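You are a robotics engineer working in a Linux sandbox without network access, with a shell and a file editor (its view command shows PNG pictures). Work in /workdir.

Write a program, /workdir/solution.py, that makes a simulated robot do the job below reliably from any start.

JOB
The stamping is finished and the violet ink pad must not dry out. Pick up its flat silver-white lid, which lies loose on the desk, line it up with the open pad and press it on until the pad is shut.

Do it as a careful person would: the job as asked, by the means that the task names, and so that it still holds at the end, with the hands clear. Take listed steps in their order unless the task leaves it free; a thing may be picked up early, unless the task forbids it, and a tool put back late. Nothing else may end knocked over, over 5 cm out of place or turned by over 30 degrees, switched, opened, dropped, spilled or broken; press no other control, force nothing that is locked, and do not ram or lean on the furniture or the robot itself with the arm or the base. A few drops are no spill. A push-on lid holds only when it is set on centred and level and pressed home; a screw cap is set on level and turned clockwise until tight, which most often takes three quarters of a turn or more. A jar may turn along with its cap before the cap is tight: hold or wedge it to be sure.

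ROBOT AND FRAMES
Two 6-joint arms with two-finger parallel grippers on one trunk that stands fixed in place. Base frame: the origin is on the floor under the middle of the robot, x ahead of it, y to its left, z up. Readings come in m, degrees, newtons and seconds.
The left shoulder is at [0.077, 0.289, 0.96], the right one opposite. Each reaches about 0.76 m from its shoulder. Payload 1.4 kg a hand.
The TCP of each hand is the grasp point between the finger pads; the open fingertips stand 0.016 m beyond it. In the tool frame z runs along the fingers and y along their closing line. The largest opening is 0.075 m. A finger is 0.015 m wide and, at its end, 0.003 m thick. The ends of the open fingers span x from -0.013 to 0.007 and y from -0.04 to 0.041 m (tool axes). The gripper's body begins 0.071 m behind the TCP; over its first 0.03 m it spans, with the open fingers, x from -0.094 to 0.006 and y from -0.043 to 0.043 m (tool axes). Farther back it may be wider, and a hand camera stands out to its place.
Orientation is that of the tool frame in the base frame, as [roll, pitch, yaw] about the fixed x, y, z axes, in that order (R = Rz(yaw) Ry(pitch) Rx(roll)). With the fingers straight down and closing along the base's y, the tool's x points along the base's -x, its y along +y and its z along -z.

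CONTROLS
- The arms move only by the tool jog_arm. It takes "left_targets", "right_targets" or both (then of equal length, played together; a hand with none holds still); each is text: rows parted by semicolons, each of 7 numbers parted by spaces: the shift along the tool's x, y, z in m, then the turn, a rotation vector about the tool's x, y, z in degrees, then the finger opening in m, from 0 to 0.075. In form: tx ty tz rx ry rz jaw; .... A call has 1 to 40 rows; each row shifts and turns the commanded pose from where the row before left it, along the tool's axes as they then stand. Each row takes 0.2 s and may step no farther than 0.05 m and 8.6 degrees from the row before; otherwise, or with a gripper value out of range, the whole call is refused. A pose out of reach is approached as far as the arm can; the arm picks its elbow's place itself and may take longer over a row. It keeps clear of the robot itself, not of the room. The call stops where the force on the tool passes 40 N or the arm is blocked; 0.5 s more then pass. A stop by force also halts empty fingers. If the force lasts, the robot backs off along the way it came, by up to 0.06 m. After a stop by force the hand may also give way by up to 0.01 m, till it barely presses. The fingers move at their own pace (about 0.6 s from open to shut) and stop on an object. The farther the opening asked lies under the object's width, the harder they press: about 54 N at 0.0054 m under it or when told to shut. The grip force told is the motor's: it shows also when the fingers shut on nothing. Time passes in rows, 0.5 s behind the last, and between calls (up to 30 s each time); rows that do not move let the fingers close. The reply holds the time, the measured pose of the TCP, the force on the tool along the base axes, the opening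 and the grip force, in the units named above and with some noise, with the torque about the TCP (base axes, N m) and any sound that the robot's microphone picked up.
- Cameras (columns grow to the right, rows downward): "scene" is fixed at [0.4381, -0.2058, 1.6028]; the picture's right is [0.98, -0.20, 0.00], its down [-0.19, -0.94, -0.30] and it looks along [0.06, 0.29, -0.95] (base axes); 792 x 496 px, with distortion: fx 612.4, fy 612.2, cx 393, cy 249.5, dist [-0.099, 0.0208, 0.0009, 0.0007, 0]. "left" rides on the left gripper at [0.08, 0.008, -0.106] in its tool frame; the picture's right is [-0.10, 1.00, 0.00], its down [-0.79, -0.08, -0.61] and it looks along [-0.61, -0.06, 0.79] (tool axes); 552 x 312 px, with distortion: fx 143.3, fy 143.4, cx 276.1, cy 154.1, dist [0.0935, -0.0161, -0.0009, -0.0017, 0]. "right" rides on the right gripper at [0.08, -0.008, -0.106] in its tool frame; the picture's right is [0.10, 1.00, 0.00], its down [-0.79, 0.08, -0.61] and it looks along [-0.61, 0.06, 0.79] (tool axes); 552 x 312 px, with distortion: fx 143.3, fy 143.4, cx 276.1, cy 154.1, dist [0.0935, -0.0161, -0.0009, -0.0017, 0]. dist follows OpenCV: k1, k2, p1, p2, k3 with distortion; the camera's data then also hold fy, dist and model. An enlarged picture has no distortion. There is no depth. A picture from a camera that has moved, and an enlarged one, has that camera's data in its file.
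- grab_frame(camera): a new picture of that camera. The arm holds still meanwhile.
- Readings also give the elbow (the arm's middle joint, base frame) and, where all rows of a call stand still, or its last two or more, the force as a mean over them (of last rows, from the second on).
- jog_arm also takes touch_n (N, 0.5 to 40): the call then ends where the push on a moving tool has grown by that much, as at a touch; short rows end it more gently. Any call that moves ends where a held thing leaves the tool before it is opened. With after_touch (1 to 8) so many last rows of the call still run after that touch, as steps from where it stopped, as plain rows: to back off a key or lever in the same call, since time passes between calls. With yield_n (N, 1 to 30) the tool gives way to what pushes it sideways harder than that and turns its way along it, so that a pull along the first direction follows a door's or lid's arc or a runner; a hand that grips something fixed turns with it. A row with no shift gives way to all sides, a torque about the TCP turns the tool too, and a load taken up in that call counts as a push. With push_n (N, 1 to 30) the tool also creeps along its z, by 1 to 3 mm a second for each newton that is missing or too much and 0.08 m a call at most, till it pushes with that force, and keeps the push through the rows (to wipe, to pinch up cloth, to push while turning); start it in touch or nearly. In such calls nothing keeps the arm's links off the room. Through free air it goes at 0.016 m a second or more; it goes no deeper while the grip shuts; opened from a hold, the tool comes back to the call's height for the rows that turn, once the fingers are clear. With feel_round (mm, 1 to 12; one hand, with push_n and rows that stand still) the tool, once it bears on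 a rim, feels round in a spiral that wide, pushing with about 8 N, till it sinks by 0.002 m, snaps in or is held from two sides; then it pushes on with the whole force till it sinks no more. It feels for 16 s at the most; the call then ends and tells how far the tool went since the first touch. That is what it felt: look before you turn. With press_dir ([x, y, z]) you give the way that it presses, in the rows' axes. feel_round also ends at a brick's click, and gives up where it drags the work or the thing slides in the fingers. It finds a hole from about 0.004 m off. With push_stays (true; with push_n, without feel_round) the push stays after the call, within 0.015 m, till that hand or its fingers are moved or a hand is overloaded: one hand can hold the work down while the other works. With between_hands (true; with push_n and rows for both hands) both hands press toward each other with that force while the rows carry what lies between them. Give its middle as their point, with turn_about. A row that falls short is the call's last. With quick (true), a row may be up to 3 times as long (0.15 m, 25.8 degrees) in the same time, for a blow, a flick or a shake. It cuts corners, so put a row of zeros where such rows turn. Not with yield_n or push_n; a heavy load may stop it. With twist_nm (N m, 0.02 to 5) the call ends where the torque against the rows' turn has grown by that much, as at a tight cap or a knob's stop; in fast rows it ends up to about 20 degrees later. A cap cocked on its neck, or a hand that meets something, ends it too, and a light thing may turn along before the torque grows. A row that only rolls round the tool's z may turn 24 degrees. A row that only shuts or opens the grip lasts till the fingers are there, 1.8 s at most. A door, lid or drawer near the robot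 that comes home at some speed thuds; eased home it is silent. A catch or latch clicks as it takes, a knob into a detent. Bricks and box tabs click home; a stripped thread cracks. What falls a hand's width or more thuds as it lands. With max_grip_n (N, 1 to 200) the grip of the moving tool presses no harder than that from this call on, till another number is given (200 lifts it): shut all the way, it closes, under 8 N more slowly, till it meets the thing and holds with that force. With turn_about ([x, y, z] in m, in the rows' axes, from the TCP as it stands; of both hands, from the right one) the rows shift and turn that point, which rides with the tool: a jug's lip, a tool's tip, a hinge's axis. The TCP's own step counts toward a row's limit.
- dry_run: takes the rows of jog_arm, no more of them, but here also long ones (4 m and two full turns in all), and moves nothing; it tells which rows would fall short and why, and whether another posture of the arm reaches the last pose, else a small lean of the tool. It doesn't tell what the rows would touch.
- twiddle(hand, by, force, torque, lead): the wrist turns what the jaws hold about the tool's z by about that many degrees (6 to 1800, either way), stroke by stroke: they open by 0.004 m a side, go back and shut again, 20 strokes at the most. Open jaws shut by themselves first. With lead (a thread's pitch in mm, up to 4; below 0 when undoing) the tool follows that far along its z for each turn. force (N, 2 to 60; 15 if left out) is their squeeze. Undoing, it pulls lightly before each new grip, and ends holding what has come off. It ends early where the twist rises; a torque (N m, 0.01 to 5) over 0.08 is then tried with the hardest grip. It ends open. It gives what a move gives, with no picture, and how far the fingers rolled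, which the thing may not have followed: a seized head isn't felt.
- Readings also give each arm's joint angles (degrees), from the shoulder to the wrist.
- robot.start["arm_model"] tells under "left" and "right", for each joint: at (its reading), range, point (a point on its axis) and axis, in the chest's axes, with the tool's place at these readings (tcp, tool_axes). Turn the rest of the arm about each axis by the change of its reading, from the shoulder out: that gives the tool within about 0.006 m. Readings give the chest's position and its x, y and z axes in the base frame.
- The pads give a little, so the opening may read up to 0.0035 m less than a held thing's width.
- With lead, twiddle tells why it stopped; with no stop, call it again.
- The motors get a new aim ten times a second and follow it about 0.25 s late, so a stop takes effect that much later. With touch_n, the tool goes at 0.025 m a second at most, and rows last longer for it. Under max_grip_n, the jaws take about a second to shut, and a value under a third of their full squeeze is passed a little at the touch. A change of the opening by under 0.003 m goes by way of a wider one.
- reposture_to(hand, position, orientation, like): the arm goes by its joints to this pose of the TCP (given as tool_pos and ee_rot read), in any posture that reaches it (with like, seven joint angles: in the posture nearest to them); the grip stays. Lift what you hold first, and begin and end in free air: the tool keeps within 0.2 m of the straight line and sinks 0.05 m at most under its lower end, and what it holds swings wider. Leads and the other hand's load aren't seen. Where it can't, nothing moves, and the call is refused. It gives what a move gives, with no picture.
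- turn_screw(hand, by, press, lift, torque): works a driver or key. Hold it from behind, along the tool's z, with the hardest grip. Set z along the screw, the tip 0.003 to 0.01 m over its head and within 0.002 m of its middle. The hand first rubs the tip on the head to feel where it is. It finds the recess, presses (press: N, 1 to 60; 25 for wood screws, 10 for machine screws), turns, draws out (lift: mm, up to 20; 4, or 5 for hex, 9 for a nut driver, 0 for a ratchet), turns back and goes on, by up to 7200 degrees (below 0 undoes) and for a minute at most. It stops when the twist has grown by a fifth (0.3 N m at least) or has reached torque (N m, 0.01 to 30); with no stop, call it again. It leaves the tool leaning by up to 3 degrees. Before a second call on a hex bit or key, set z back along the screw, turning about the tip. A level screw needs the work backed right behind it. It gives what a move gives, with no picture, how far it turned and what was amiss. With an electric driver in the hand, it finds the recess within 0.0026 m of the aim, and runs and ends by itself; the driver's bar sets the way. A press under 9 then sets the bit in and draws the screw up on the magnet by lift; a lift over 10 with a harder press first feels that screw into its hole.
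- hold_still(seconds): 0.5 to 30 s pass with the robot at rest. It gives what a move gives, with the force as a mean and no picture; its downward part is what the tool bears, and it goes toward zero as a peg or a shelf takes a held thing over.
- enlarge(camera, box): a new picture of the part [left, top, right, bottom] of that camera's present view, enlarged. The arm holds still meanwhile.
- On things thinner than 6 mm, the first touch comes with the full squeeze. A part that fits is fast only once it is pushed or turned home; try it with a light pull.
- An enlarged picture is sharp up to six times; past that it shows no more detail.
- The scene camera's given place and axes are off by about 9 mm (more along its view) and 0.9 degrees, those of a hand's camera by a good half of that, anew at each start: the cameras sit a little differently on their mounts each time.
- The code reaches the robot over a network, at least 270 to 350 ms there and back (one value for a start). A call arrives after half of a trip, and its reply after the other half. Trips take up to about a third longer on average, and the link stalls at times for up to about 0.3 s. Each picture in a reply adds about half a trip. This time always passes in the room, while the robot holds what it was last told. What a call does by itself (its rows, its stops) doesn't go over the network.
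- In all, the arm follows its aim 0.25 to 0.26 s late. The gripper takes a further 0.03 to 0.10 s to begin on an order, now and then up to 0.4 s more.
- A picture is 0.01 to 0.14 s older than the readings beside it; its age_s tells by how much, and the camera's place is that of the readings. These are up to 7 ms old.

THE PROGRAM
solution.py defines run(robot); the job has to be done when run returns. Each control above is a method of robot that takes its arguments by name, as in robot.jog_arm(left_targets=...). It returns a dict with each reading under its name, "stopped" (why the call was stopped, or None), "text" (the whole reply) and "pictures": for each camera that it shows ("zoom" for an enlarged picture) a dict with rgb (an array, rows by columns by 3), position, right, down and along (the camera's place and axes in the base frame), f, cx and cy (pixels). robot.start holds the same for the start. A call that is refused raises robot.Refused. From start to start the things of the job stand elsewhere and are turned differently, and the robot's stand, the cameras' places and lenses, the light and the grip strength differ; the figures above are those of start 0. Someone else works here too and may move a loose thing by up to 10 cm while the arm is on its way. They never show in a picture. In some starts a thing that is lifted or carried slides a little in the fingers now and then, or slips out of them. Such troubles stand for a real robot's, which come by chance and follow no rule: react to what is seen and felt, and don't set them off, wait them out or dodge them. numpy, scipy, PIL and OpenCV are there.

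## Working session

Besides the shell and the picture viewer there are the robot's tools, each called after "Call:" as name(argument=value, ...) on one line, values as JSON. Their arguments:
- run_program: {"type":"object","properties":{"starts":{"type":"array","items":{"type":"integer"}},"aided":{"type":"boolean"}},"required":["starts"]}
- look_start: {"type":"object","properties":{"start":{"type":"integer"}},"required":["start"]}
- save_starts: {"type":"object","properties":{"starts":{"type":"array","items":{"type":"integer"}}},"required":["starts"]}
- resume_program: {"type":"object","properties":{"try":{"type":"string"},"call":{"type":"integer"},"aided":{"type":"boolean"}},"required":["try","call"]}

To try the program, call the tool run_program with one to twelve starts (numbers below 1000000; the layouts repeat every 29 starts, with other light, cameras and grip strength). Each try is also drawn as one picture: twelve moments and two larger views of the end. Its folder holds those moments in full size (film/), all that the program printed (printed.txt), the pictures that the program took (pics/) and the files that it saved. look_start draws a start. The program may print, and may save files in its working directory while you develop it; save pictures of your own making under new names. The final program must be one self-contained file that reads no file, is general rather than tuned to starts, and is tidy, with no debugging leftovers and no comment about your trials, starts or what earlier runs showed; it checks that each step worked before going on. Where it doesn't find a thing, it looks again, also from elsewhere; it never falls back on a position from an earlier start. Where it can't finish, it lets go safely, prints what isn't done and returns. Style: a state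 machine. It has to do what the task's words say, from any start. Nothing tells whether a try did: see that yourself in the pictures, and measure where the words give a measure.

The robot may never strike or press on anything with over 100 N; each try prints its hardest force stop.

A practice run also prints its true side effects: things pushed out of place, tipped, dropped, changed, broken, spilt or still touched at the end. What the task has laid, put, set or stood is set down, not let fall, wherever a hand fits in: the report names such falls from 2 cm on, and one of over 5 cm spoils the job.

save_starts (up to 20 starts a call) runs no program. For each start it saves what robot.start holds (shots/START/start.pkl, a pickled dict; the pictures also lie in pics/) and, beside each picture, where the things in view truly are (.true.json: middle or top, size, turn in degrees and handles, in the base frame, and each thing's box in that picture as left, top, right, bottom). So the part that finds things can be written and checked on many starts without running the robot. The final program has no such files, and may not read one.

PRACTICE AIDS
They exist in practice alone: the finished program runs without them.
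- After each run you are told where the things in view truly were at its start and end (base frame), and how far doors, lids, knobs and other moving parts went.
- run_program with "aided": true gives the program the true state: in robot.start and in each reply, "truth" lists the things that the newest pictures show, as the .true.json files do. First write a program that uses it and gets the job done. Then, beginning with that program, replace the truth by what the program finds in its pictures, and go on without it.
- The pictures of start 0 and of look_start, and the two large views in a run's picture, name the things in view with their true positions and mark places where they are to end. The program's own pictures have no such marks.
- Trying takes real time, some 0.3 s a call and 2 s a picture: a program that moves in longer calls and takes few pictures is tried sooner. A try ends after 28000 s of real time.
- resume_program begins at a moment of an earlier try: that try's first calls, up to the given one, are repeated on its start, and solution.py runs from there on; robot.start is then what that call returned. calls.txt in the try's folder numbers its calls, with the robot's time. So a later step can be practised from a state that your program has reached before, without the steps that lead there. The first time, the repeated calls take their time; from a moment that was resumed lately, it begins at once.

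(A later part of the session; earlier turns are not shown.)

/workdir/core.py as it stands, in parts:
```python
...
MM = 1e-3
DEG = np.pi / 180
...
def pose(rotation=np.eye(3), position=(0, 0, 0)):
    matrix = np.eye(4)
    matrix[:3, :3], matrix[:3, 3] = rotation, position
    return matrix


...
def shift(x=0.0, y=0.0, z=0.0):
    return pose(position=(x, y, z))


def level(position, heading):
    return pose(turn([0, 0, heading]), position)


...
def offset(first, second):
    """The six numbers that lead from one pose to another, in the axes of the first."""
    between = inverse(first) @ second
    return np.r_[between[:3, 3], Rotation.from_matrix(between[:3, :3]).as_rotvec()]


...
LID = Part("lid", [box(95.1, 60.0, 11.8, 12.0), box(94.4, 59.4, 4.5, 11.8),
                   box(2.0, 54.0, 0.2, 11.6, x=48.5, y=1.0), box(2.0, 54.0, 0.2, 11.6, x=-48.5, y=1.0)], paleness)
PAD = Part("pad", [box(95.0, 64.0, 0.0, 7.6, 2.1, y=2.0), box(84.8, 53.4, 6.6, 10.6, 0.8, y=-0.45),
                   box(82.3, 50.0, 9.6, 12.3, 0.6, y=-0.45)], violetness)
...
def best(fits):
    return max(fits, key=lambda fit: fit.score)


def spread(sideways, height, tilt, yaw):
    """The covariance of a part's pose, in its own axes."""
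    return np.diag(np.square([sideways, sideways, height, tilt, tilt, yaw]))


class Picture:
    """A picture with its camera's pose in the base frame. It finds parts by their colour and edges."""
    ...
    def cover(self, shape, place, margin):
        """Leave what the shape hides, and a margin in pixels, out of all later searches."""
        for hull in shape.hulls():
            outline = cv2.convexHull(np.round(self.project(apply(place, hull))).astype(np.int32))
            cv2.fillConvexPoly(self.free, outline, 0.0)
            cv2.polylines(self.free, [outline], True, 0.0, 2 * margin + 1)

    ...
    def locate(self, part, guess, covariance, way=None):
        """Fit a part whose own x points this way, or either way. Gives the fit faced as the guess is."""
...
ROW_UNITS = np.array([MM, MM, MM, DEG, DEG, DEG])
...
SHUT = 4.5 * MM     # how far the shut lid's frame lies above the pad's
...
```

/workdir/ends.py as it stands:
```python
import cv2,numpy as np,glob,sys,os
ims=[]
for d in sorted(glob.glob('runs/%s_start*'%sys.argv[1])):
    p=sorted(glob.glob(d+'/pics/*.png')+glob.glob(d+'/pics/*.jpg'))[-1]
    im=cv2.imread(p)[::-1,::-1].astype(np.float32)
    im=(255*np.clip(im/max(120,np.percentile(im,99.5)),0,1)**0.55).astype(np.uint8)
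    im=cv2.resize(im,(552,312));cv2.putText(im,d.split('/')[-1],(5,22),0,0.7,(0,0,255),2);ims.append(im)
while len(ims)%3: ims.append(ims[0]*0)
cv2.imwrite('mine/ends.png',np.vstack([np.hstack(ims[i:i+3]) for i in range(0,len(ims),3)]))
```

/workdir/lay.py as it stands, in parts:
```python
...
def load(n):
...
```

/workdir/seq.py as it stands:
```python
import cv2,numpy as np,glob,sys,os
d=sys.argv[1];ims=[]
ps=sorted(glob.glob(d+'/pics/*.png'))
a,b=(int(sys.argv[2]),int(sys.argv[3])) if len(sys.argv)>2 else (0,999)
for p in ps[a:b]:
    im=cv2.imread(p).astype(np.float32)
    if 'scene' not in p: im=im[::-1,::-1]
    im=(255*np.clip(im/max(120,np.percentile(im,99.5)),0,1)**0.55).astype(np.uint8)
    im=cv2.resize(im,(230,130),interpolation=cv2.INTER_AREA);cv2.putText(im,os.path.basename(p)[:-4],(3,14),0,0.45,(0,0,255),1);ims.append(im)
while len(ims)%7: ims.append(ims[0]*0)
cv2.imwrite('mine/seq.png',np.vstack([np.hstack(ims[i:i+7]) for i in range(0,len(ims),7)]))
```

View /workdir/mine/seq.png

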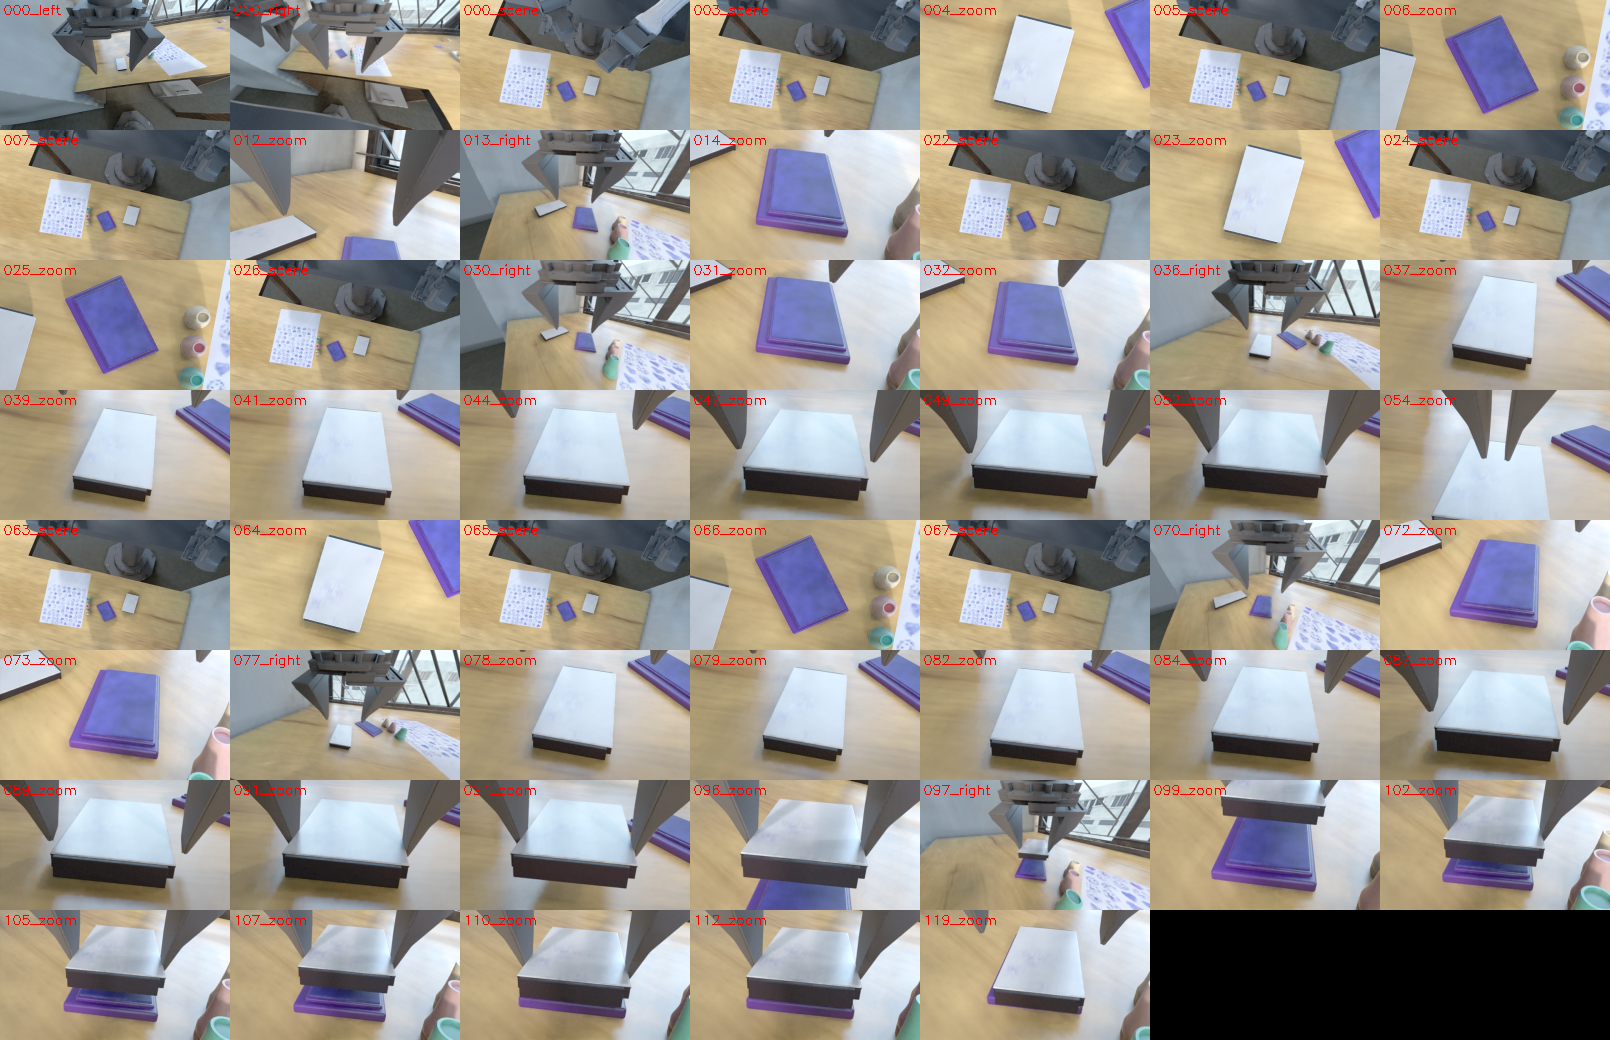

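```bash
cd /workdir && cat > endfit.py <<'EOF'
import cv2,numpy as np,glob,sys,json
from core import *
np.set_printoptions(precision=1,suppress=True,linewidth=200)
for d in sorted(glob.glob('runs/%s_start*'%sys.argv[1])):
    p=sorted(glob.glob(d+'/pics/*.png'))[-1]
    j=json.load(open(p[:-4]+'.json'));j['rgb']=cv2.imread(p)[:,:,::-1]
    pic=Picture(j);eye=pic.pose[:3,3]
    h,w=pic.free.shape
    ray=pic.pose[:3,:3]@np.r_[(np.array([w/2,h/2])-pic.centre)/pic.focal,1]
    fits=[]
    for z in (0.755,0.765,0.775):
        c=eye+ray*(z+0.008-eye[2])/ray[2];c[2]=z
        hd=np.arctan2(pic.pose[1,2],pic.pose[0,2])
        g=level(c+np.array([np.cos(hd),np.sin(hd),0])*-0.006,hd+(-0.1 if True else 0))
        for dh in (0,0.2):
            f=pic.locate(LID,g@level((0,0,0),dh),spread(10*MM,8*MM,3*DEG,6*DEG))
            fits.append(pic.locate(LID,f.pose,spread(3*MM,3*MM,2*DEG,2*DEG)))
    lid=best(fits);pic.cover(LID,lid.pose,2)
    pad=pic.locate(PAD,lid.pose@shift(z=-SHUT),spread(0.5*MM,3*MM,0.5*DEG,0.5*DEG))
    o=offset(pad.pose,lid.pose)/ROW_UNITS
    print(d,'lid s%.2f pad s%.2f n%d'%(lid.support,pad.support,pad.count),'lid in pad frame mm/deg',o)
EOF
python3 endfit.py 032
```

```text
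runs/032_start100 lid s0.85 pad s0.37 n5 lid in pad frame mm/deg [-0. -0.  4. -0. -0.  0.]
runs/032_start101 lid s0.76 pad s0.07 n3 lid in pad frame mm/deg [-0.  -0.   4.5  0.  -0.   0. ]
runs/032_start102 lid s0.75 pad s0.32 n3 lid in pad frame mm/deg [-0.   0.   3.9  0.  -0.  -0. ]
runs/032_start103 lid s0.83 pad s0.35 n3 lid in pad frame mm/deg [-0.  -0.   4.1  0.  -0.  -0. ]
runs/032_start104 lid s0.75 pad s0.19 n5 lid in pad frame mm/deg [-0.  -0.   3.8  0.  -0.  -0. ]
runs/032_start105 lid s0.79 pad s0.42 n3 lid in pad frame mm/deg [ 0.   0.   4.7 -0.   0.   0. ]
runs/032_start106 lid s0.80 pad s0.52 n8 lid in pad frame mm/deg [-0.  -0.   4.1 -0.  -0.   0. ]
runs/032_start107 lid s0.78 pad s0.39 n3 lid in pad frame mm/deg [-0.   0.   3.9  0.  -0.  -0. ]
runs/032_start108 lid s0.72 pad s0.56 n4 lid in pad frame mm/deg [-0.  -0.1  3.6 -0.  -0.   0.1]
runs/032_start109 lid s0.75 pad s0.66 n4 lid in pad frame mm/deg [-0.  -0.   3.8  0.  -0.  -0. ]
runs/032_start110 lid s0.81 pad s0.44 n4 lid in pad frame mm/deg [-0.  -0.   3.9 -0.  -0.   0. ]
runs/032_start111 lid s0.73 pad s0.41 n4 lid in pad frame mm/deg [-0.   0.   3.9 -0.  -0.  -0. ]
```

Call:
run_program(starts=[112,113,114,115,116,117,118,119,120,121,122,123])

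```text
start 112: the program ran to its end; ended at 214 s after 94 calls; force stops 0; side effects: none; picture: runs/033_start112/film.png
truly, at the start (base frame, m): violet ink pad middle [0.539, -0.027, 0.766], turned -117.0 degrees; teal smile stamp middle [0.553, -0.123, 0.782], turned -90.0 degrees; pink wink stamp middle [0.588, -0.115, 0.782], turned -50.0 degrees; half stamped sheet middle [0.573, -0.241, 0.76], its own corners [[0.413, -0.155, 0.76], [0.439, -0.364, 0.76], [0.734, -0.327, 0.76], [0.708, -0.119, 0.761]], 100% lying open; cream heart stamp middle [0.621, -0.109, 0.782], turned -100.0 degrees; lid of the violet ink pad middle [0.53, 0.08, 0.766], turned -90.0 degrees
truly, at the end (base frame, m): violet ink pad middle [0.543, -0.023, 0.766], turned -117.0 degrees; teal smile stamp middle [0.553, -0.123, 0.782], turned -90.0 degrees; half stamped sheet middle [0.573, -0.241, 0.76], its own corners [[0.413, -0.155, 0.76], [0.439, -0.364, 0.76], [0.734, -0.327, 0.76], [0.708, -0.119, 0.761]], 100% lying open
The pad is shut.

start 113: the program ran to its end; ended at 105 s after 53 calls; force stops 0; side effects: none; picture: runs/033_start113/film.png
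truly, at the start (base frame, m): violet ink pad middle [0.451, 0.022, 0.766], turned 99.0 degrees; teal smile stamp middle [0.553, -0.073, 0.782], turned -90.0 degrees; cover of the teal stamp middle [0.553, -0.073, 0.763], turned -90.0 degrees; pink wink stamp middle [0.588, -0.065, 0.782], turned -50.0 degrees; cover of the pink stamp middle [0.588, -0.065, 0.763], turned -50.0 degrees; lid of the violet ink pad middle [0.53, 0.13, 0.766], turned -90.0 degrees; half stamped sheet middle [0.573, -0.191, 0.76], its own corners [[0.413, -0.105, 0.76], [0.439, -0.314, 0.76], [0.734, -0.277, 0.76], [0.708, -0.069, 0.761]], 100% lying open; cream heart stamp middle [0.621, -0.059, 0.782], turned -100.0 degrees; cover of the cream stamp middle [0.621, -0.059, 0.763], turned -100.0 degrees
truly, at the end (base frame, m): violet ink pad middle [0.455, 0.021, 0.766], turned 98.0 degrees; lid of the violet ink pad middle [0.454, 0.023, 0.77], turned -82.0 degrees
The pad is shut.

start 114: the program ran to its end; ended at 124 s after 59 calls; force stops 0; side effects: none; picture: runs/033_start114/film.png
truly, at the start (base frame, m): violet ink pad middle [0.428, -0.042, 0.766], turned 93.0 degrees; lid of the violet ink pad middle [0.53, 0.08, 0.766], turned -90.0 degrees; teal smile stamp middle [0.553, -0.123, 0.782], turned -90.0 degrees; cover of the teal stamp middle [0.553, -0.123, 0.763], turned -90.0 degrees; pink wink stamp middle [0.588, -0.115, 0.782], turned -50.0 degrees; cover of the pink stamp middle [0.588, -0.115, 0.763], turned -50.0 degrees; half stamped sheet middle [0.573, -0.241, 0.76], its own corners [[0.413, -0.155, 0.76], [0.439, -0.364, 0.76], [0.734, -0.327, 0.76], [0.708, -0.119, 0.761]], 100% lying open; cream heart stamp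 middle [0.621, -0.109, 0.782], turned -100.0 degrees; cover of the cream stamp middle [0.621, -0.109, 0.763], turned -100.0 degrees
truly, at the end (base frame, m): violet ink pad middle [0.431, -0.045, 0.766], turned 92.0 degrees; lid of the violet ink pad middle [0.43, -0.042, 0.77], turned -88.0 degrees; teal smile stamp middle [0.553, -0.123, 0.782], turned -90.0 degrees; half stamped sheet middle [0.573, -0.241, 0.76], its own corners [[0.413, -0.155, 0.76], [0.439, -0.364, 0.76], [0.734, -0.327, 0.76], [0.708, -0.119, 0.761]], 100% lying open
The pad is shut.

start 115: the program ran to its end; ended at 110 s after 52 calls; force stops 0; side effects: none; picture: runs/033_start115/film.png
truly, at the start (base frame, m): violet ink pad middle [0.52, -0.022, 0.766], turned 84.0 degrees; lid of the violet ink pad middle [0.48, 0.08, 0.766], turned -90.0 degrees; teal smile stamp middle [0.503, -0.123, 0.782], turned -90.0 degrees; cover of the teal stamp middle [0.503, -0.123, 0.763], turned -90.0 degrees; pink wink stamp middle [0.538, -0.115, 0.782], turned -50.0 degrees; cover of the pink stamp middle [0.538, -0.115, 0.763], turned -50.0 degrees; cream heart stamp middle [0.571, -0.109, 0.782], turned -100.0 degrees; half stamped sheet middle [0.523, -0.241, 0.76], its own corners [[0.363, -0.155, 0.76], [0.389, -0.364, 0.76], [0.684, -0.327, 0.76], [0.658, -0.119, 0.761]], 100% lying open; cover of the cream stamp middle [0.571, -0.109, 0.763], turned -100.0 degrees
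truly, at the end (base frame, m): violet ink pad middle [0.52, -0.023, 0.766], turned 84.0 degrees; half stamped sheet middle [0.523, -0.241, 0.76], its own corners [[0.363, -0.155, 0.76], [0.389, -0.364, 0.76], [0.684, -0.327, 0.76], [0.658, -0.119, 0.761]], 100% lying open; teal smile stamp middle [0.503, -0.123, 0.782], turned -90.0 degrees; cover of the teal stamp middle [0.503, -0.123, 0.763], turned -90.0 degrees; pink wink stamp middle [0.538, -0.115, 0.782], turned -50.0 degrees; cover of the pink stamp middle [0.538, -0.115, 0.763], turned -50.0 degrees
The pad is shut.

start 116: the program ran to its end; ended at 179 s after 85 calls; force stops 0; side effects: none; picture: runs/033_start116/film.png
truly, at the start (base frame, m): violet ink pad middle [0.657, -0.058, 0.766], turned 33.0 degrees; lid of the violet ink pad middle [0.53, 0.03, 0.766], turned -90.0 degrees; teal smile stamp middle [0.553, -0.173, 0.782], turned -90.0 degrees; cover of the teal stamp middle [0.553, -0.173, 0.763], turned -90.0 degrees; pink wink stamp middle [0.588, -0.165, 0.782], turned -50.0 degrees; cover of the pink stamp middle [0.588, -0.165, 0.763], turned -50.0 degrees; cream heart stamp middle [0.621, -0.159, 0.782], turned -100.0 degrees; half stamped sheet middle [0.573, -0.291, 0.76], its own corners [[0.413, -0.205, 0.76], [0.439, -0.414, 0.76], [0.734, -0.377, 0.76], [0.708, -0.169, 0.761]], 100% lying open
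truly, at the end (base frame, m): violet ink pad middle [0.63, -0.042, 0.766], turned 51.0 degrees; teal smile stamp middle [0.553, -0.173, 0.782], turned -90.0 degrees; cover of the teal stamp middle [0.553, -0.173, 0.763], turned -90.0 degrees; half stamped sheet middle [0.573, -0.291, 0.76], its own corners [[0.413, -0.205, 0.76], [0.439, -0.414, 0.76], [0.734, -0.377, 0.76], [0.708, -0.169, 0.761]], 100% lying open
The pad is shut.

start 117: the program ran to its end; ended at 142 s after 67 calls; force stops 0; side effects: none; picture: runs/033_start117/film.png
truly, at the start (base frame, m): violet ink pad middle [0.412, -0.052, 0.766], turned -120.0 degrees; teal smile stamp middle [0.503, -0.123, 0.782], turned -90.0 degrees; cover of the teal stamp middle [0.503, -0.123, 0.763], turned -90.0 degrees; pink wink stamp middle [0.538, -0.115, 0.782], turned -50.0 degrees; half stamped sheet middle [0.523, -0.241, 0.76], its own corners [[0.363, -0.155, 0.76], [0.389, -0.364, 0.76], [0.684, -0.327, 0.76], [0.658, -0.119, 0.761]], 100% lying open; cream heart stamp middle [0.571, -0.109, 0.782], turned -100.0 degrees; lid of the violet ink pad middle [0.48, 0.08, 0.766], turned -90.0 degrees
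truly, at the end (base frame, m): violet ink pad middle [0.415, -0.054, 0.766], turned -120.0 degrees; lid of the violet ink pad middle [0.414, -0.056, 0.77], turned -121.0 degrees; half stamped sheet middle [0.523, -0.241, 0.76], its own corners [[0.363, -0.155, 0.76], [0.389, -0.364, 0.76], [0.684, -0.327, 0.76], [0.658, -0.119, 0.761]], 100% lying open; teal smile stamp middle [0.503, -0.123, 0.782], turned -90.0 degrees; cover of the teal stamp middle [0.503, -0.123, 0.763], turned -90.0 degrees; pink wink stamp middle [0.538, -0.115, 0.782], turned -50.0 degrees; cover of the pink stamp middle [0.538, -0.115, 0.763], turned -50.0 degrees
The pad is shut.

start 118: the program ran to its end; ended at 105 s after 53 calls; force stops 0; side effects: none; picture: runs/033_start118/film.png
truly, at the start (base frame, m): violet ink pad middle [0.493, -0.014, 0.766], turned 87.0 degrees; lid of the violet ink pad middle [0.48, 0.08, 0.766], turned -90.0 degrees; teal smile stamp middle [0.503, -0.123, 0.782], turned -90.0 degrees; cover of the teal stamp middle [0.503, -0.123, 0.763], turned -90.0 degrees; pink wink stamp middle [0.538, -0.115, 0.782], turned -50.0 degrees; cover of the pink stamp middle [0.538, -0.115, 0.763], turned -50.0 degrees; half stamped sheet middle [0.523, -0.241, 0.76], its own corners [[0.363, -0.155, 0.76], [0.389, -0.364, 0.76], [0.684, -0.327, 0.76], [0.658, -0.119, 0.761]], 100% lying open; cream heart stamp middle [0.571, -0.109, 0.782], turned -100.0 degrees; cover of the cream stamp middle [0.571, -0.109, 0.763], turned -100.0 degrees
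truly, at the end (base frame, m): violet ink pad middle [0.497, -0.016, 0.766], turned 87.0 degrees; half stamped sheet middle [0.523, -0.241, 0.76], its own corners [[0.363, -0.155, 0.76], [0.389, -0.364, 0.76], [0.684, -0.327, 0.76], [0.658, -0.119, 0.761]], 100% lying open; teal smile stamp middle [0.503, -0.123, 0.782], turned -90.0 degrees; cover of the teal stamp middle [0.503, -0.123, 0.763], turned -90.0 degrees; pink wink stamp middle [0.538, -0.115, 0.782], turned -50.0 degrees; cover of the pink stamp middle [0.538, -0.115, 0.763], turned -50.0 degrees
The pad is shut.

start 119: the program ran to its end; ended at 114 s after 56 calls; force stops 0; side effects: none; picture: runs/033_start119/film.png
truly, at the start (base frame, m): violet ink pad middle [0.377, -0.003, 0.766], turned -90.0 degrees; lid of the violet ink pad middle [0.48, 0.08, 0.766], turned -90.0 degrees; teal smile stamp middle [0.503, -0.123, 0.782], turned -90.0 degrees; cover of the teal stamp middle [0.503, -0.123, 0.763], turned -90.0 degrees; pink wink stamp middle [0.538, -0.115, 0.782], turned -50.0 degrees; cover of the pink stamp middle [0.538, -0.115, 0.763], turned -50.0 degrees; cream heart stamp middle [0.571, -0.109, 0.782], turned -100.0 degrees; cover of the cream stamp middle [0.571, -0.109, 0.763], turned -100.0 degrees; half stamped sheet middle [0.523, -0.241, 0.76], its own corners [[0.363, -0.155, 0.76], [0.389, -0.364, 0.76], [0.684, -0.327, 0.76], [0.658, -0.119, 0.761]], 100% lying open
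truly, at the end (base frame, m): violet ink pad middle [0.377, -0.004, 0.766], turned -90.0 degrees; lid of the violet ink pad middle [0.377, -0.007, 0.77], turned -90.0 degrees; half stamped sheet middle [0.523, -0.241, 0.76], its own corners [[0.363, -0.155, 0.76], [0.389, -0.364, 0.76], [0.684, -0.327, 0.76], [0.658, -0.119, 0.761]], 100% lying open; teal smile stamp middle [0.503, -0.123, 0.782], turned -90.0 degrees; cover of the teal stamp middle [0.503, -0.123, 0.763], turned -90.0 degrees; pink wink stamp middle [0.538, -0.115, 0.782], turned -50.0 degrees; cover of the pink stamp middle [0.538, -0.115, 0.763], turned -50.0 degrees
The pad is shut.

start 120: the program ran to its end; ended at 121 s after 58 calls; force stops 0; side effects: none; picture: runs/033_start120/film.png
truly, at the start (base frame, m): violet ink pad middle [0.54, -0.07, 0.766], turned 158.0 degrees; teal smile stamp middle [0.503, -0.173, 0.782], turned -90.0 degrees; cover of the teal stamp middle [0.503, -0.173, 0.763], turned -90.0 degrees; pink wink stamp middle [0.538, -0.165, 0.782], turned -50.0 degrees; cover of the pink stamp middle [0.538, -0.165, 0.763], turned -50.0 degrees; lid of the violet ink pad middle [0.48, 0.03, 0.766], turned -90.0 degrees; half stamped sheet middle [0.523, -0.291, 0.76], its own corners [[0.363, -0.205, 0.76], [0.389, -0.414, 0.76], [0.684, -0.377, 0.76], [0.658, -0.169, 0.761]], 100% lying open; cream heart stamp middle [0.571, -0.159, 0.782], turned -100.0 degrees
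truly, at the end (base frame, m): violet ink pad middle [0.543, -0.069, 0.766], turned 157.0 degrees; teal smile stamp middle [0.503, -0.173, 0.782], turned -90.0 degrees; cover of the teal stamp middle [0.503, -0.173, 0.763], turned -90.0 degrees; half stamped sheet middle [0.523, -0.291, 0.76], its own corners [[0.363, -0.205, 0.76], [0.389, -0.414, 0.76], [0.684, -0.377, 0.76], [0.658, -0.169, 0.761]], 100% lying open; pink wink stamp middle [0.538, -0.165, 0.782], turned -50.0 degrees; cover of the pink stamp middle [0.538, -0.165, 0.763], turned -50.0 degrees; cream heart stamp middle [0.571, -0.159, 0.782], turned -100.0 degrees
The pad is shut.

start 121: the program ran to its end; ended at 110 s after 53 calls; force stops 0; side effects: none; picture: runs/033_start121/film.png
truly, at the start (base frame, m): violet ink pad middle [0.607, -0.078, 0.766], turned 94.0 degrees; teal smile stamp middle [0.553, -0.173, 0.782], turned -90.0 degrees; cover of the teal stamp middle [0.553, -0.173, 0.763], turned -90.0 degrees; pink wink stamp middle [0.588, -0.165, 0.782], turned -50.0 degrees; lid of the violet ink pad middle [0.53, 0.03, 0.766], turned -90.0 degrees; cream heart stamp middle [0.621, -0.159, 0.782], turned -100.0 degrees; cover of the cream stamp middle [0.621, -0.159, 0.763], turned -100.0 degrees; half stamped sheet middle [0.573, -0.291, 0.76], its own corners [[0.413, -0.205, 0.76], [0.439, -0.414, 0.76], [0.734, -0.377, 0.76], [0.708, -0.169, 0.761]], 100% lying open
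truly, at the end (base frame, m): violet ink pad middle [0.607, -0.077, 0.766], turned 95.0 degrees; teal smile stamp middle [0.553, -0.173, 0.782], turned -90.0 degrees; cover of the teal stamp middle [0.553, -0.173, 0.763], turned -90.0 degrees; half stamped sheet middle [0.573, -0.291, 0.76], its own corners [[0.413, -0.205, 0.76], [0.439, -0.414, 0.76], [0.734, -0.377, 0.76], [0.708, -0.169, 0.761]], 100% lying open
The pad is shut.

start 122: the program ran to its end; ended at 106 s after 53 calls; force stops 0; side effects: none; picture: runs/033_start122/film.png
truly, at the start (base frame, m): violet ink pad middle [0.57, -0.017, 0.766], turned -105.0 degrees; teal smile stamp middle [0.553, -0.123, 0.782], turned -90.0 degrees; lid of the violet ink pad middle [0.53, 0.08, 0.766], turned -90.0 degrees; cover of the teal stamp middle [0.553, -0.123, 0.763], turned -90.0 degrees; pink wink stamp middle [0.588, -0.115, 0.782], turned -50.0 degrees; half stamped sheet middle [0.573, -0.241, 0.76], its own corners [[0.413, -0.155, 0.76], [0.439, -0.364, 0.76], [0.734, -0.327, 0.76], [0.708, -0.119, 0.761]], 100% lying open; cream heart stamp middle [0.621, -0.109, 0.782], turned -100.0 degrees
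truly, at the end (base frame, m): violet ink pad middle [0.574, -0.018, 0.766], turned -105.0 degrees; half stamped sheet middle [0.573, -0.241, 0.76], its own corners [[0.413, -0.155, 0.76], [0.439, -0.364, 0.76], [0.734, -0.327, 0.76], [0.708, -0.119, 0.761]], 100% lying open; teal smile stamp middle [0.553, -0.123, 0.782], turned -90.0 degrees
The pad is shut.

start 123: the program ran to its end; ended at 108 s after 52 calls; force stops 0; side effects: none; picture: runs/033_start123/film.png
truly, at the start (base frame, m): violet ink pad middle [0.418, -0.048, 0.766], turned 28.0 degrees; lid of the violet ink pad middle [0.48, 0.08, 0.766], turned -90.0 degrees; teal smile stamp middle [0.503, -0.123, 0.782], turned -90.0 degrees; cover of the teal stamp middle [0.503, -0.123, 0.763], turned -90.0 degrees; pink wink stamp middle [0.538, -0.115, 0.782], turned -50.0 degrees; cover of the pink stamp middle [0.538, -0.115, 0.763], turned -50.0 degrees; half stamped sheet middle [0.523, -0.241, 0.76], its own corners [[0.363, -0.155, 0.76], [0.389, -0.364, 0.76], [0.684, -0.327, 0.76], [0.658, -0.119, 0.761]], 100% lying open; cream heart stamp middle [0.571, -0.109, 0.782], turned -100.0 degrees; cover of the cream stamp middle [0.571, -0.109, 0.763], turned -100.0 degrees
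truly, at the end (base frame, m): violet ink pad middle [0.419, -0.05, 0.766], turned 29.0 degrees; lid of the violet ink pad middle [0.421, -0.049, 0.77], turned -151.0 degrees; half stamped sheet middle [0.523, -0.241, 0.76], its own corners [[0.363, -0.155, 0.76], [0.389, -0.364, 0.76], [0.684, -0.327, 0.76], [0.658, -0.119, 0.761]], 100% lying open; teal smile stamp middle [0.503, -0.123, 0.782], turned -90.0 degrees; cover of the teal stamp middle [0.503, -0.123, 0.763], turned -90.0 degrees; pink wink stamp middle [0.538, -0.115, 0.782], turned -50.0 degrees; cover of the pink stamp middle [0.538, -0.115, 0.763], turned -50.0 degrees
The pad is shut.
```

```bash
cd /workdir && python3 ends.py 033 && python3 seq.py runs/033_start112 && for d in runs/033_start*; do echo ${d##*_} $(awk '{printf "%s", substr($4,1,1)}' $d/calls.txt); done
python3 - <<'EOF'
import re,glob,numpy as np,sys
sys.path.insert(0,'/workdir')
from core import *
np.set_printoptions(precision=1,suppress=True,linewidth=200)
def P(v): return pose(Rotation.from_euler('xyz',v[3:],degrees=True).as_matrix(),np.array(v[:3])*MM)
rows=[];chk=[]
for d in sorted(glob.glob('/workdir/runs/0[23]*_start*')):
    if int(d.split('/')[-1][:3])<25: continue
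    try: L=open(d+'/log.txt').read().splitlines()
    except: continue
    st='';pad=None;lid=None
    for l in L:
        m=re.match(r'([A-Z_]+) t=',l)
        if m: st=m.group(1)
        m=re.match(r'\s+(\d+) (lid|pad) \[(.*?)\] s(\d\.\d+) n(\d+)',l)
        if m:
            T=P([float(x) for x in m.group(3).split()])
            if m.group(2)=='pad' and st=='ALIGN': pad=T
            if m.group(2)=='lid' and st=='RELEASE': lid=T;rows.append(offset(pad,T)/ROW_UNITS)
            if m.group(2)=='pad' and st=='RELEASE': chk.append([*offset(T,lid)/ROW_UNITS,float(m.group(4))*100,int(m.group(5))])
r=np.array(rows);print(len(r),'lid after release in the pad frame as measured before');print(r.min(0),r.mean(0),r.max(0),r.std(0),sep='\n')
r=np.array(chk);print('present check');print(r.min(0),r.mean(0),r.max(0),sep='\n')
EOF
```

```text
start112 jjgegegjjegeejjgeejejejejejejejejejjjejejejejejejegejjejejejejjjjjjejegejjejejejejejjjjjjjejjj
start113 jjgegegjjegeejjgeejejejejejejejegejjejejejejjjjjjejjj
start114 jjgegegjjegeejjgeejejejejejejejegejjejejejejejejejjjjjjejjj
start115 jjgegegjjegeejjgeejejejejejejejegejjejejejejjjjjejjj
start116 jjgegegjjegeejjgeejejejejejejjjjjjjgegegjjgeejjgeejejejejejejejegejjejejejejjjjjjejjj
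start117 jjgegegjjegejjjjjgegegjjgeejjgeejejejejejejejegejjejejejejjjjjjejjj
start118 jjgegegjjegeejjgeejejejejejejejegejjejejejejjjjjjejjj
start119 jjgegegjjegeejjgeejejejejejejejegejjejejejejejejjjjjejjj
start120 jjgegegjjjegeejjgeejejejejejejejegejjejejejejejejjjjjjejjj
start121 jjgegegjjjegeejjgeejejejejejejejegejjejejejejjjjjejjj
start122 jjgegegjjegeejjgeejejejejejejejegejjejejejejjjjjjejjj
start123 jjgegegjjegeejjgeejejejejejejejegejjejejejejjjjjejjj
48 lid after release in the pad frame as measured before
[ 0.8 -4.6  2.2 -1.2 -3.  -2.9]
[ 4.5  0.1  3.8  0.  -0.1 -0.2]
[11.2  6.5  7.9  1.1  1.8  1.2]
[2.4 2.4 1.  0.4 0.7 0.8]
present check
[-0.4 -1.1  3.7 -0.2 -0.2 -0.2 24.   2. ]
[-0.1  0.2  4.2  0.  -0.1 -0.  87.1  6.2]
[ 0.4  2.   4.6  0.1  0.1  0.2 96.  18. ]
```

View /workdir/mine/ends.png

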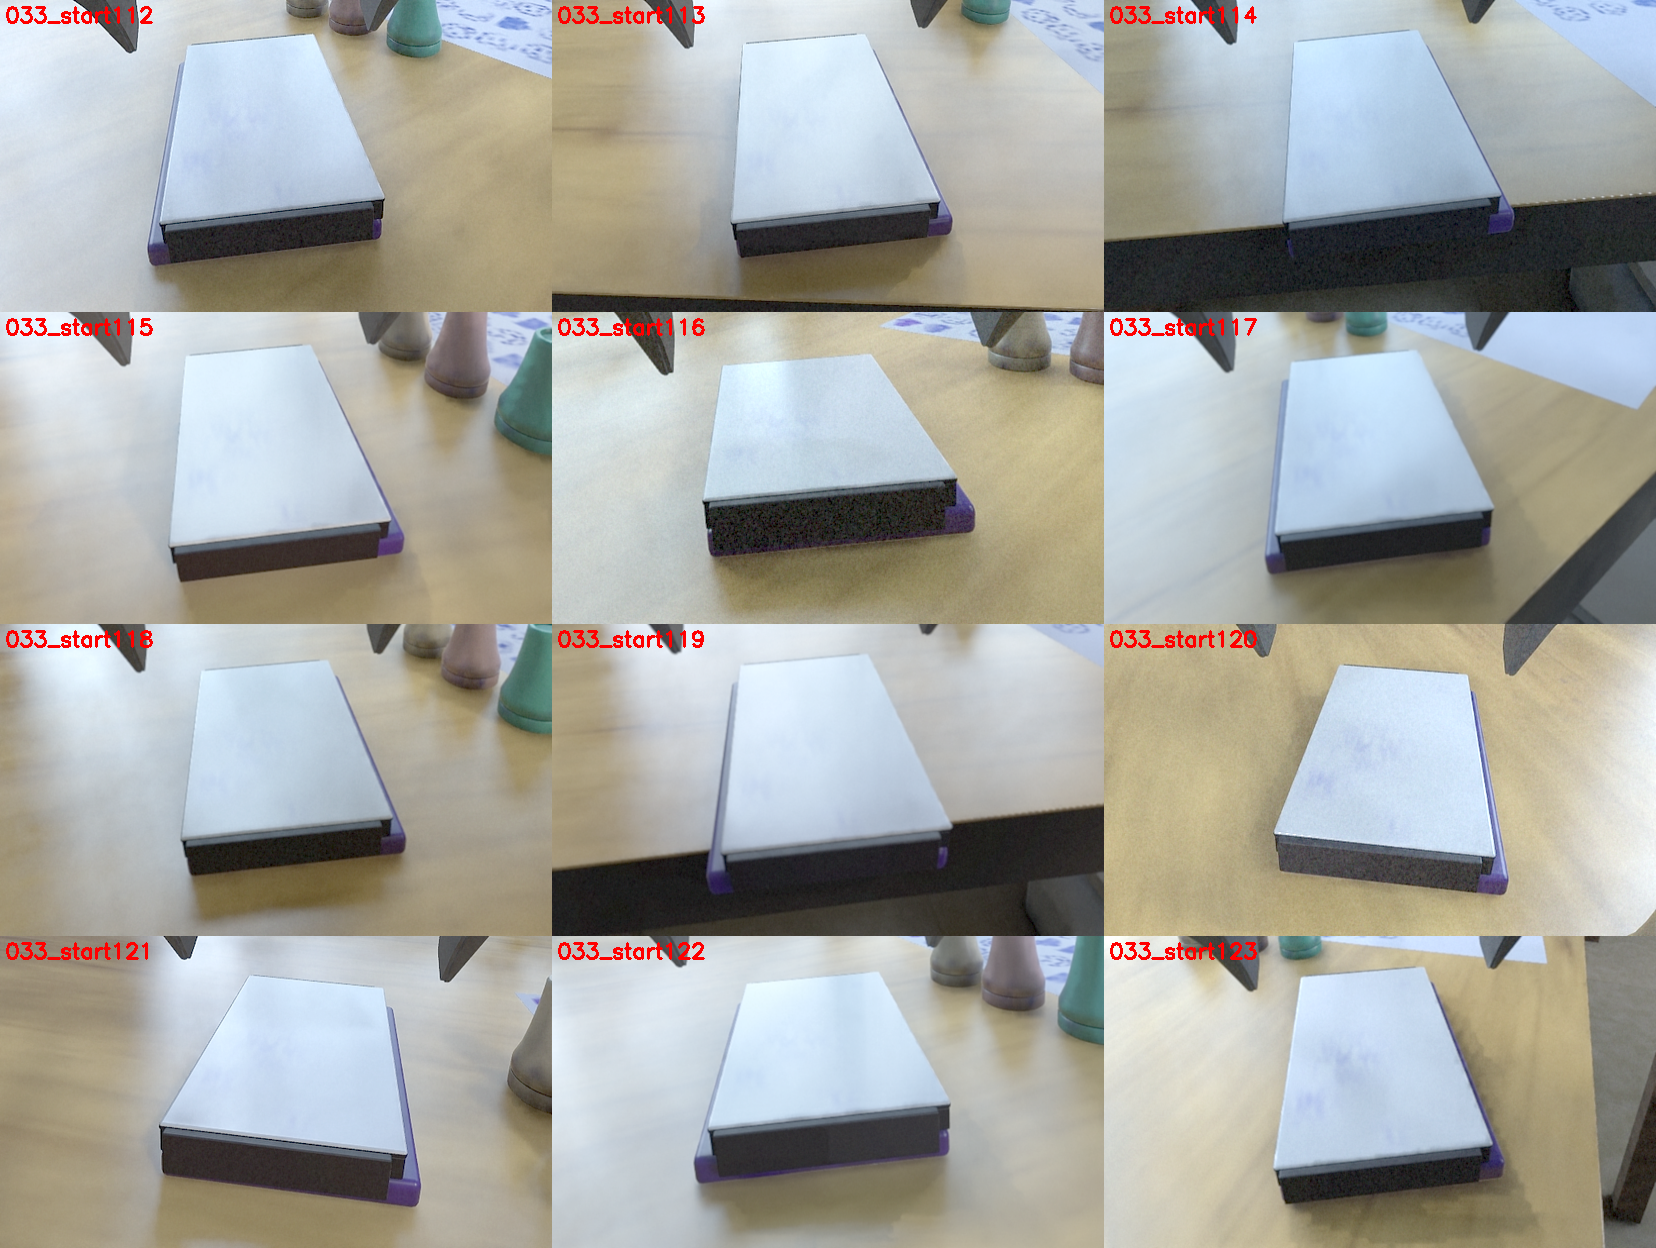

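View /workdir/mine/seq.png

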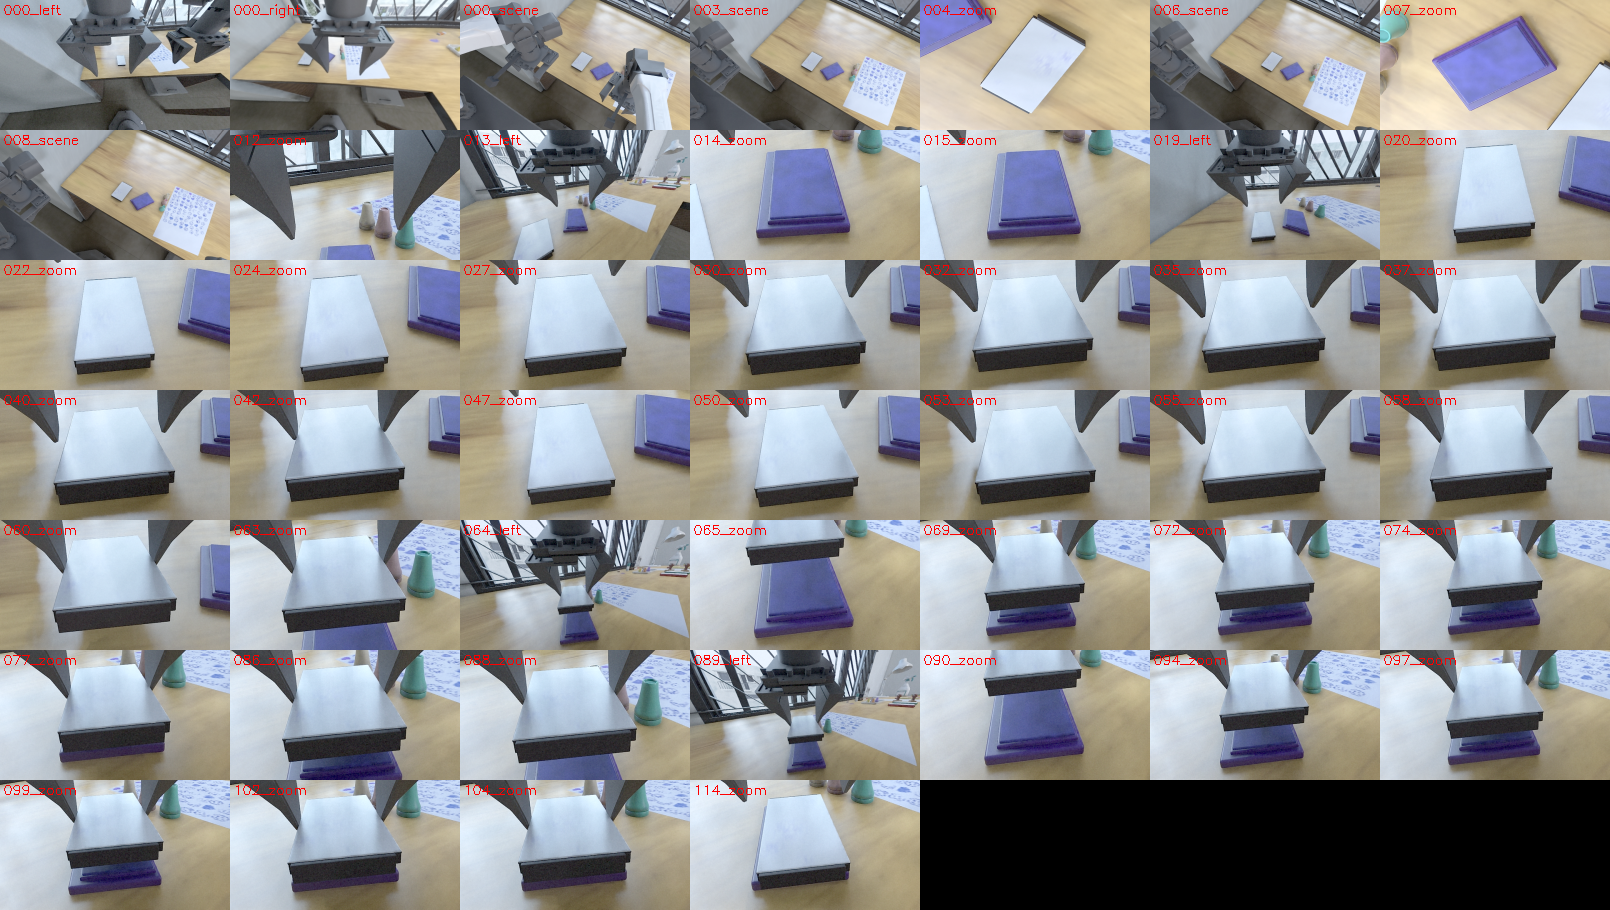

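```bash
cd /workdir && for s in 1 2 5 6 8 9; do echo == $s; awk '/FAULT/{f=1} f' runs/031_start$s/log.txt | grep -v trail | cut -c1-170 | sed -n '1,14p'; done; grep -B3 FAULT runs/031_start1/log.txt | cut -c1-150;  grep -B3 FAULT runs/031_start2/log.txt | cut -c1-150; ls runs/031_start1/pics | grep -v json | tr '\n' ' '
```

```text
== 1
   FAULT high
   UPSET the lid is not in the hand
RECOVER t=72
   FINGERS gap 75.0 room 62 F [-3.0 3.5 -0.1]
SURVEY t=75
   15 lid [422.2 -59.5 754.7 -4.0 1.7 -31.2] s0.87 n265 tip [-366.0 138.7 226.2 3.4] vio(412 -52 766 y-30 t0) lid(415 -51 774 y-31 t5)
   CAL True [-0.0 -0.1 0.1 -0.0 0.0 -0.0]
   CAL True [2.5 1.6 -1.3 -0.1 0.1 0.0]
PLAN t=117
   PLAN relay left t30 a-5 h-31 s0.46
APPROACH t=118
   16 lid [417.5 -43.3 758.3 -3.9 5.6 -30.2] s0.79 n242 tip [-33.9 -4.6 71.9 36.0] vio(412 -52 766 y-30 t0) lid(415 -51 774 y-31 t5)
   17 lid [417.4 -43.2 758.5 -4.0 5.6 -30.3] s0.79 n242 tip [-33.9 -4.8 71.7 36.0] vio(412 -52 766 y-30 t0) lid(415 -51 774 y-31 t5)
GRASP t=123
== 2
   FAULT low
   UPSET the lid is not in the hand
RECOVER t=90
   FINGERS gap 75.0 room 62 F [-0.8 -0.6 0.8]
SURVEY t=93
   18 lid [510.9 -21.7 780.7 0.1 -0.9 -2.5] s0.91 n211 tip [-326.3 268.0 205.3 -0.5] vio(492 -14 766 y177 t0)
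   CAL True [0.0 0.0 -0.0 -0.0 -0.0 0.0]
   CAL True [1.8 -0.5 10.9 -0.1 0.0 0.2]
PLAN t=136
   PLAN relay left t30 a-5 h-2 s0.46
APPROACH t=138
   19 lid [485.2 -22.3 770.7 -1.4 1.2 -5.0] s0.81 n242 tip [-25.8 -1.3 71.3 31.6] vio(492 -14 766 y177 t0) lid(492 -11 771 y-3 t0)
   20 lid [485.3 -22.2 770.8 -1.5 1.2 -5.0] s0.82 n242 tip [-25.8 -1.5 71.2 31.6] vio(492 -14 766 y177 t0) lid(492 -11 771 y-3 t0)
GRASP t=143
== 5
   FAULT side
   UPSET the lid is not in the hand
RECOVER t=76
   FINGERS gap 75.0 room 22 F [-7.6 -3.2 -0.5]
SURVEY t=79
   15 lid [582.3 -51.5 765.6 -3.8 -2.8 11.4] s0.74 n241 tip [-416.1 -161.5 225.0 -2.4] vio(607 -78 766 y184 t0)
   16 pad [607.1 -61.4 760.9 -0.3 0.2 -85.0] s0.42 n62  vio(607 -78 766 y184 t0)
   17 pad [553.2 -69.0 761.2 0.1 0.1 -55.2] s0.08 n79  vio(607 -78 766 y184 t0)
   18 pad [592.1 -95.5 759.7 -0.0 0.1 -23.6] s0.08 n61  vio(607 -78 766 y184 t0)
   CAL True [0.2 -2.7 4.5 -0.0 0.1 0.4]
   CAL True [-0.3 -0.0 -0.2 -0.0 0.1 0.0]
   19 pad [564.5 -70.4 762.6 -0.0 -0.0 -86.5] s0.45 n40  vio(607 -78 766 y184 t0) lid(597 -50 774 y10 t9)
   20 pad [603.2 -85.5 749.4 -1.2 2.8 -5.7] s0.30 n39  vio(607 -78 766 y184 t0) lid(597 -50 774 y10 t9)
   21 pad [620.1 -100.3 760.3 -0.0 -0.1 -24.1] s0.06 n51  vio(607 -78 766 y184 t0) lid(597 -50 774 y10 t9)
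== 6
   FAULT end
   UPSET the lid is not in the hand
RECOVER t=80
   FINGERS gap 75.0 room 44 F [-3.8 2.9 1.2]
SURVEY t=83
   16 lid [517.1 -14.3 759.0 -0.5 -2.9 -24.7] s0.72 n244 tip [-397.8 111.1 242.7 -2.1] vio(570 -17 766 y-15 t0)
   17 pad [571.9 -38.9 747.0 -0.6 0.1 -14.6] s0.81 n60  vio(570 -17 766 y-15 t0)
PLAN t=90
   PLAN relay left t30 a-5 h-25 s0.46
APPROACH t=90
   18 lid [519.0 2.6 764.2 1.2 -6.7 -27.0] s0.78 n242 tip [-19.2 1.8 79.7 23.9] vio(570 -17 766 y-15 t0) lid(516 5 772 y-25 t7)
   19 lid [519.1 2.6 764.3 1.2 -6.8 -27.0] s0.79 n242 tip [-19.2 1.8 79.6 23.8] vio(570 -17 766 y-15 t0) lid(516 5 772 y-25 t7)
GRASP t=106
   20 lid [520.2 4.2 764.5 1.3 -6.8 -26.7] s0.76 n242 tip [4.1 -0.9 59.8 30.5] vio(570 -17 766 y-15 t0) lid(516 5 772 y-25 t7)
== 8
   FAULT cross
   UPSET the lid is not in the hand
RECOVER t=78
   FINGERS gap 75.0 room 68 F [-2.7 2.7 -0.1]
SURVEY t=81
   15 lid [368.1 -45.4 775.2 1.7 -7.4 -0.2] s0.77 n268 tip [-146.4 312.2 215.5 -6.8] vio(413 -49 766 y150 t0) lid(381 -52 772 y1 t12)
   16 pad [401.3 -42.1 766.8 -0.0 0.3 -29.8] s0.79 n62  vio(413 -49 766 y150 t0) lid(381 -52 772 y1 t12)
PLAN t=87
   PLAN relay left t30 a-5 h-0 s0.46
APPROACH t=87
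   17 lid [379.0 -61.1 769.0 2.8 -9.4 -2.1] s0.63 n242 tip [-13.1 -0.8 79.8 20.6] vio(413 -49 766 y150 t0) lid(381 -52 772 y1 t12)
   18 lid [380.5 -61.1 768.8 3.7 -11.2 -1.7] s0.73 n242 tip [-12.1 0.7 80.7 18.8] vio(413 -49 766 y150 t0) lid(381 -52 772 y1 t12)
GRASP t=105
   19 lid [381.5 -57.8 768.6 4.2 -10.9 -1.4] s0.73 n242 tip [6.6 -3.3 60.3 30.6] vio(413 -49 766 y150 t0) lid(381 -52 772 y1 t12)
== 9
   FAULT edge
   UPSET the lid is not in the hand
RECOVER t=74
   FINGERS gap 75.0 room 60 F [-1.6 1.1 0.1]
SURVEY t=77
   15 lid [457.5 -27.2 754.8 5.7 -0.8 -46.4] s0.75 n265 tip [-386.1 26.1 230.6 -3.8] vio(491 8 766 y139 t0) lid(447 -22 770 y-45 t9)
   16 pad [502.1 3.6 757.3 0.7 1.6 -41.6] s0.79 n68  vio(491 8 766 y139 t0) lid(447 -22 770 y-45 t9)
PLAN t=83
   PLAN relay left t30 a-5 h-46 s0.46
APPROACH t=83
   17 lid [450.5 -35.6 770.6 8.4 -3.3 -45.2] s0.82 n288 tip [-25.4 16.6 76.4 27.0] vio(491 8 766 y139 t0) lid(447 -22 770 y-45 t9)
   18 lid [450.3 -35.2 770.7 8.9 -2.5 -45.2] s0.81 n288 tip [-26.0 17.1 75.8 27.7] vio(491 8 766 y139 t0) lid(447 -22 770 y-45 t9)
GRASP t=100
   19 lid [450.3 -33.1 770.7 9.0 -3.2 -44.7] s0.85 n242 tip [3.1 6.7 60.7 29.8] vio(491 8 766 y139 t0) lid(447 -22 770 y-45 t9)
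   13 lid [415.7 -41.6 797.5 0.7 2.4 -29.0] s0.80 n219 tip [-5.2 -0.2 7.5 30.0] 
   14 pad [413.9 -45.2 753.6 0.5 2.7 -29.6] s0.83 n42 WALL [-2.3 3.9 43.5 0.2 -0.4 0.6] T[-2.4 4.4 44.0 1.0] 
ALIGN t=63
   FAULT high
      trail [-0.2 0.7 -0.5 -0.5 -0.4 -0.2] sense [-1  1 -1 -1 -1 -1] arr [-1.1 0.5 -1.0]
   17 lid [490.8 -16.0 788.1 -1.4 -0.7 -5.0] s0.80 n216 tip [-4.4 -0.1 8.0 33.1] 
   17 pad [492.1 -17.4 762.2 -1.6 -0.6 -4.9] s0.82 n33 WALL [-1.1 0.6 25.9 0.3 -0.1 -0.1] T[-1.2 0.6 26.0 0.0] 
   FAULT low
000_left.png 000_right.png 000_scene.png 003_scene.png 004_zoom.png 005_scene.png 006_zoom.png 007_scene.png 011_zoom.png 012_left.png 013_zoom.png 014_zoom.png 018_left.png 019_zoom.png 020_zoom.png 023_zoom.png 026_zoom.png 028_zoom.png 031_zoom.png 033_zoom.png 036_zoom.png 038_zoom.png 039_left.png 041_zoom.png 056_scene.png 057_zoom.png 058_scene.png 059_scene.png 061_zoom.png 062_left.png 069_zoom.png 070_right.png 078_left.png 079_zoom.png 080_zoom.png 083_zoom.png 085_zoom.png 088_zoom.png 090_zoom.png 092_zoom.png 095_zoom.png 104_scene.png 105_zoom.png 106_scene.png 107_zoom.png 108_scene.png 111_left.png 112_zoom.png 113_zoom.png 117_left.png 118_zoom.png 119_zoom.png 121_zoom.png 124_zoom.png 126_zoom.png 128_zoom.png 130_zoom.png 133_zoom.png 135_zoom.png 136_left.png 137_zoom.png 141_zoom.png 143_zoom.png 145_zoom.png 148_zoom.png 150_zoom.png 152_zoom.png 160_zoom.png 
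```

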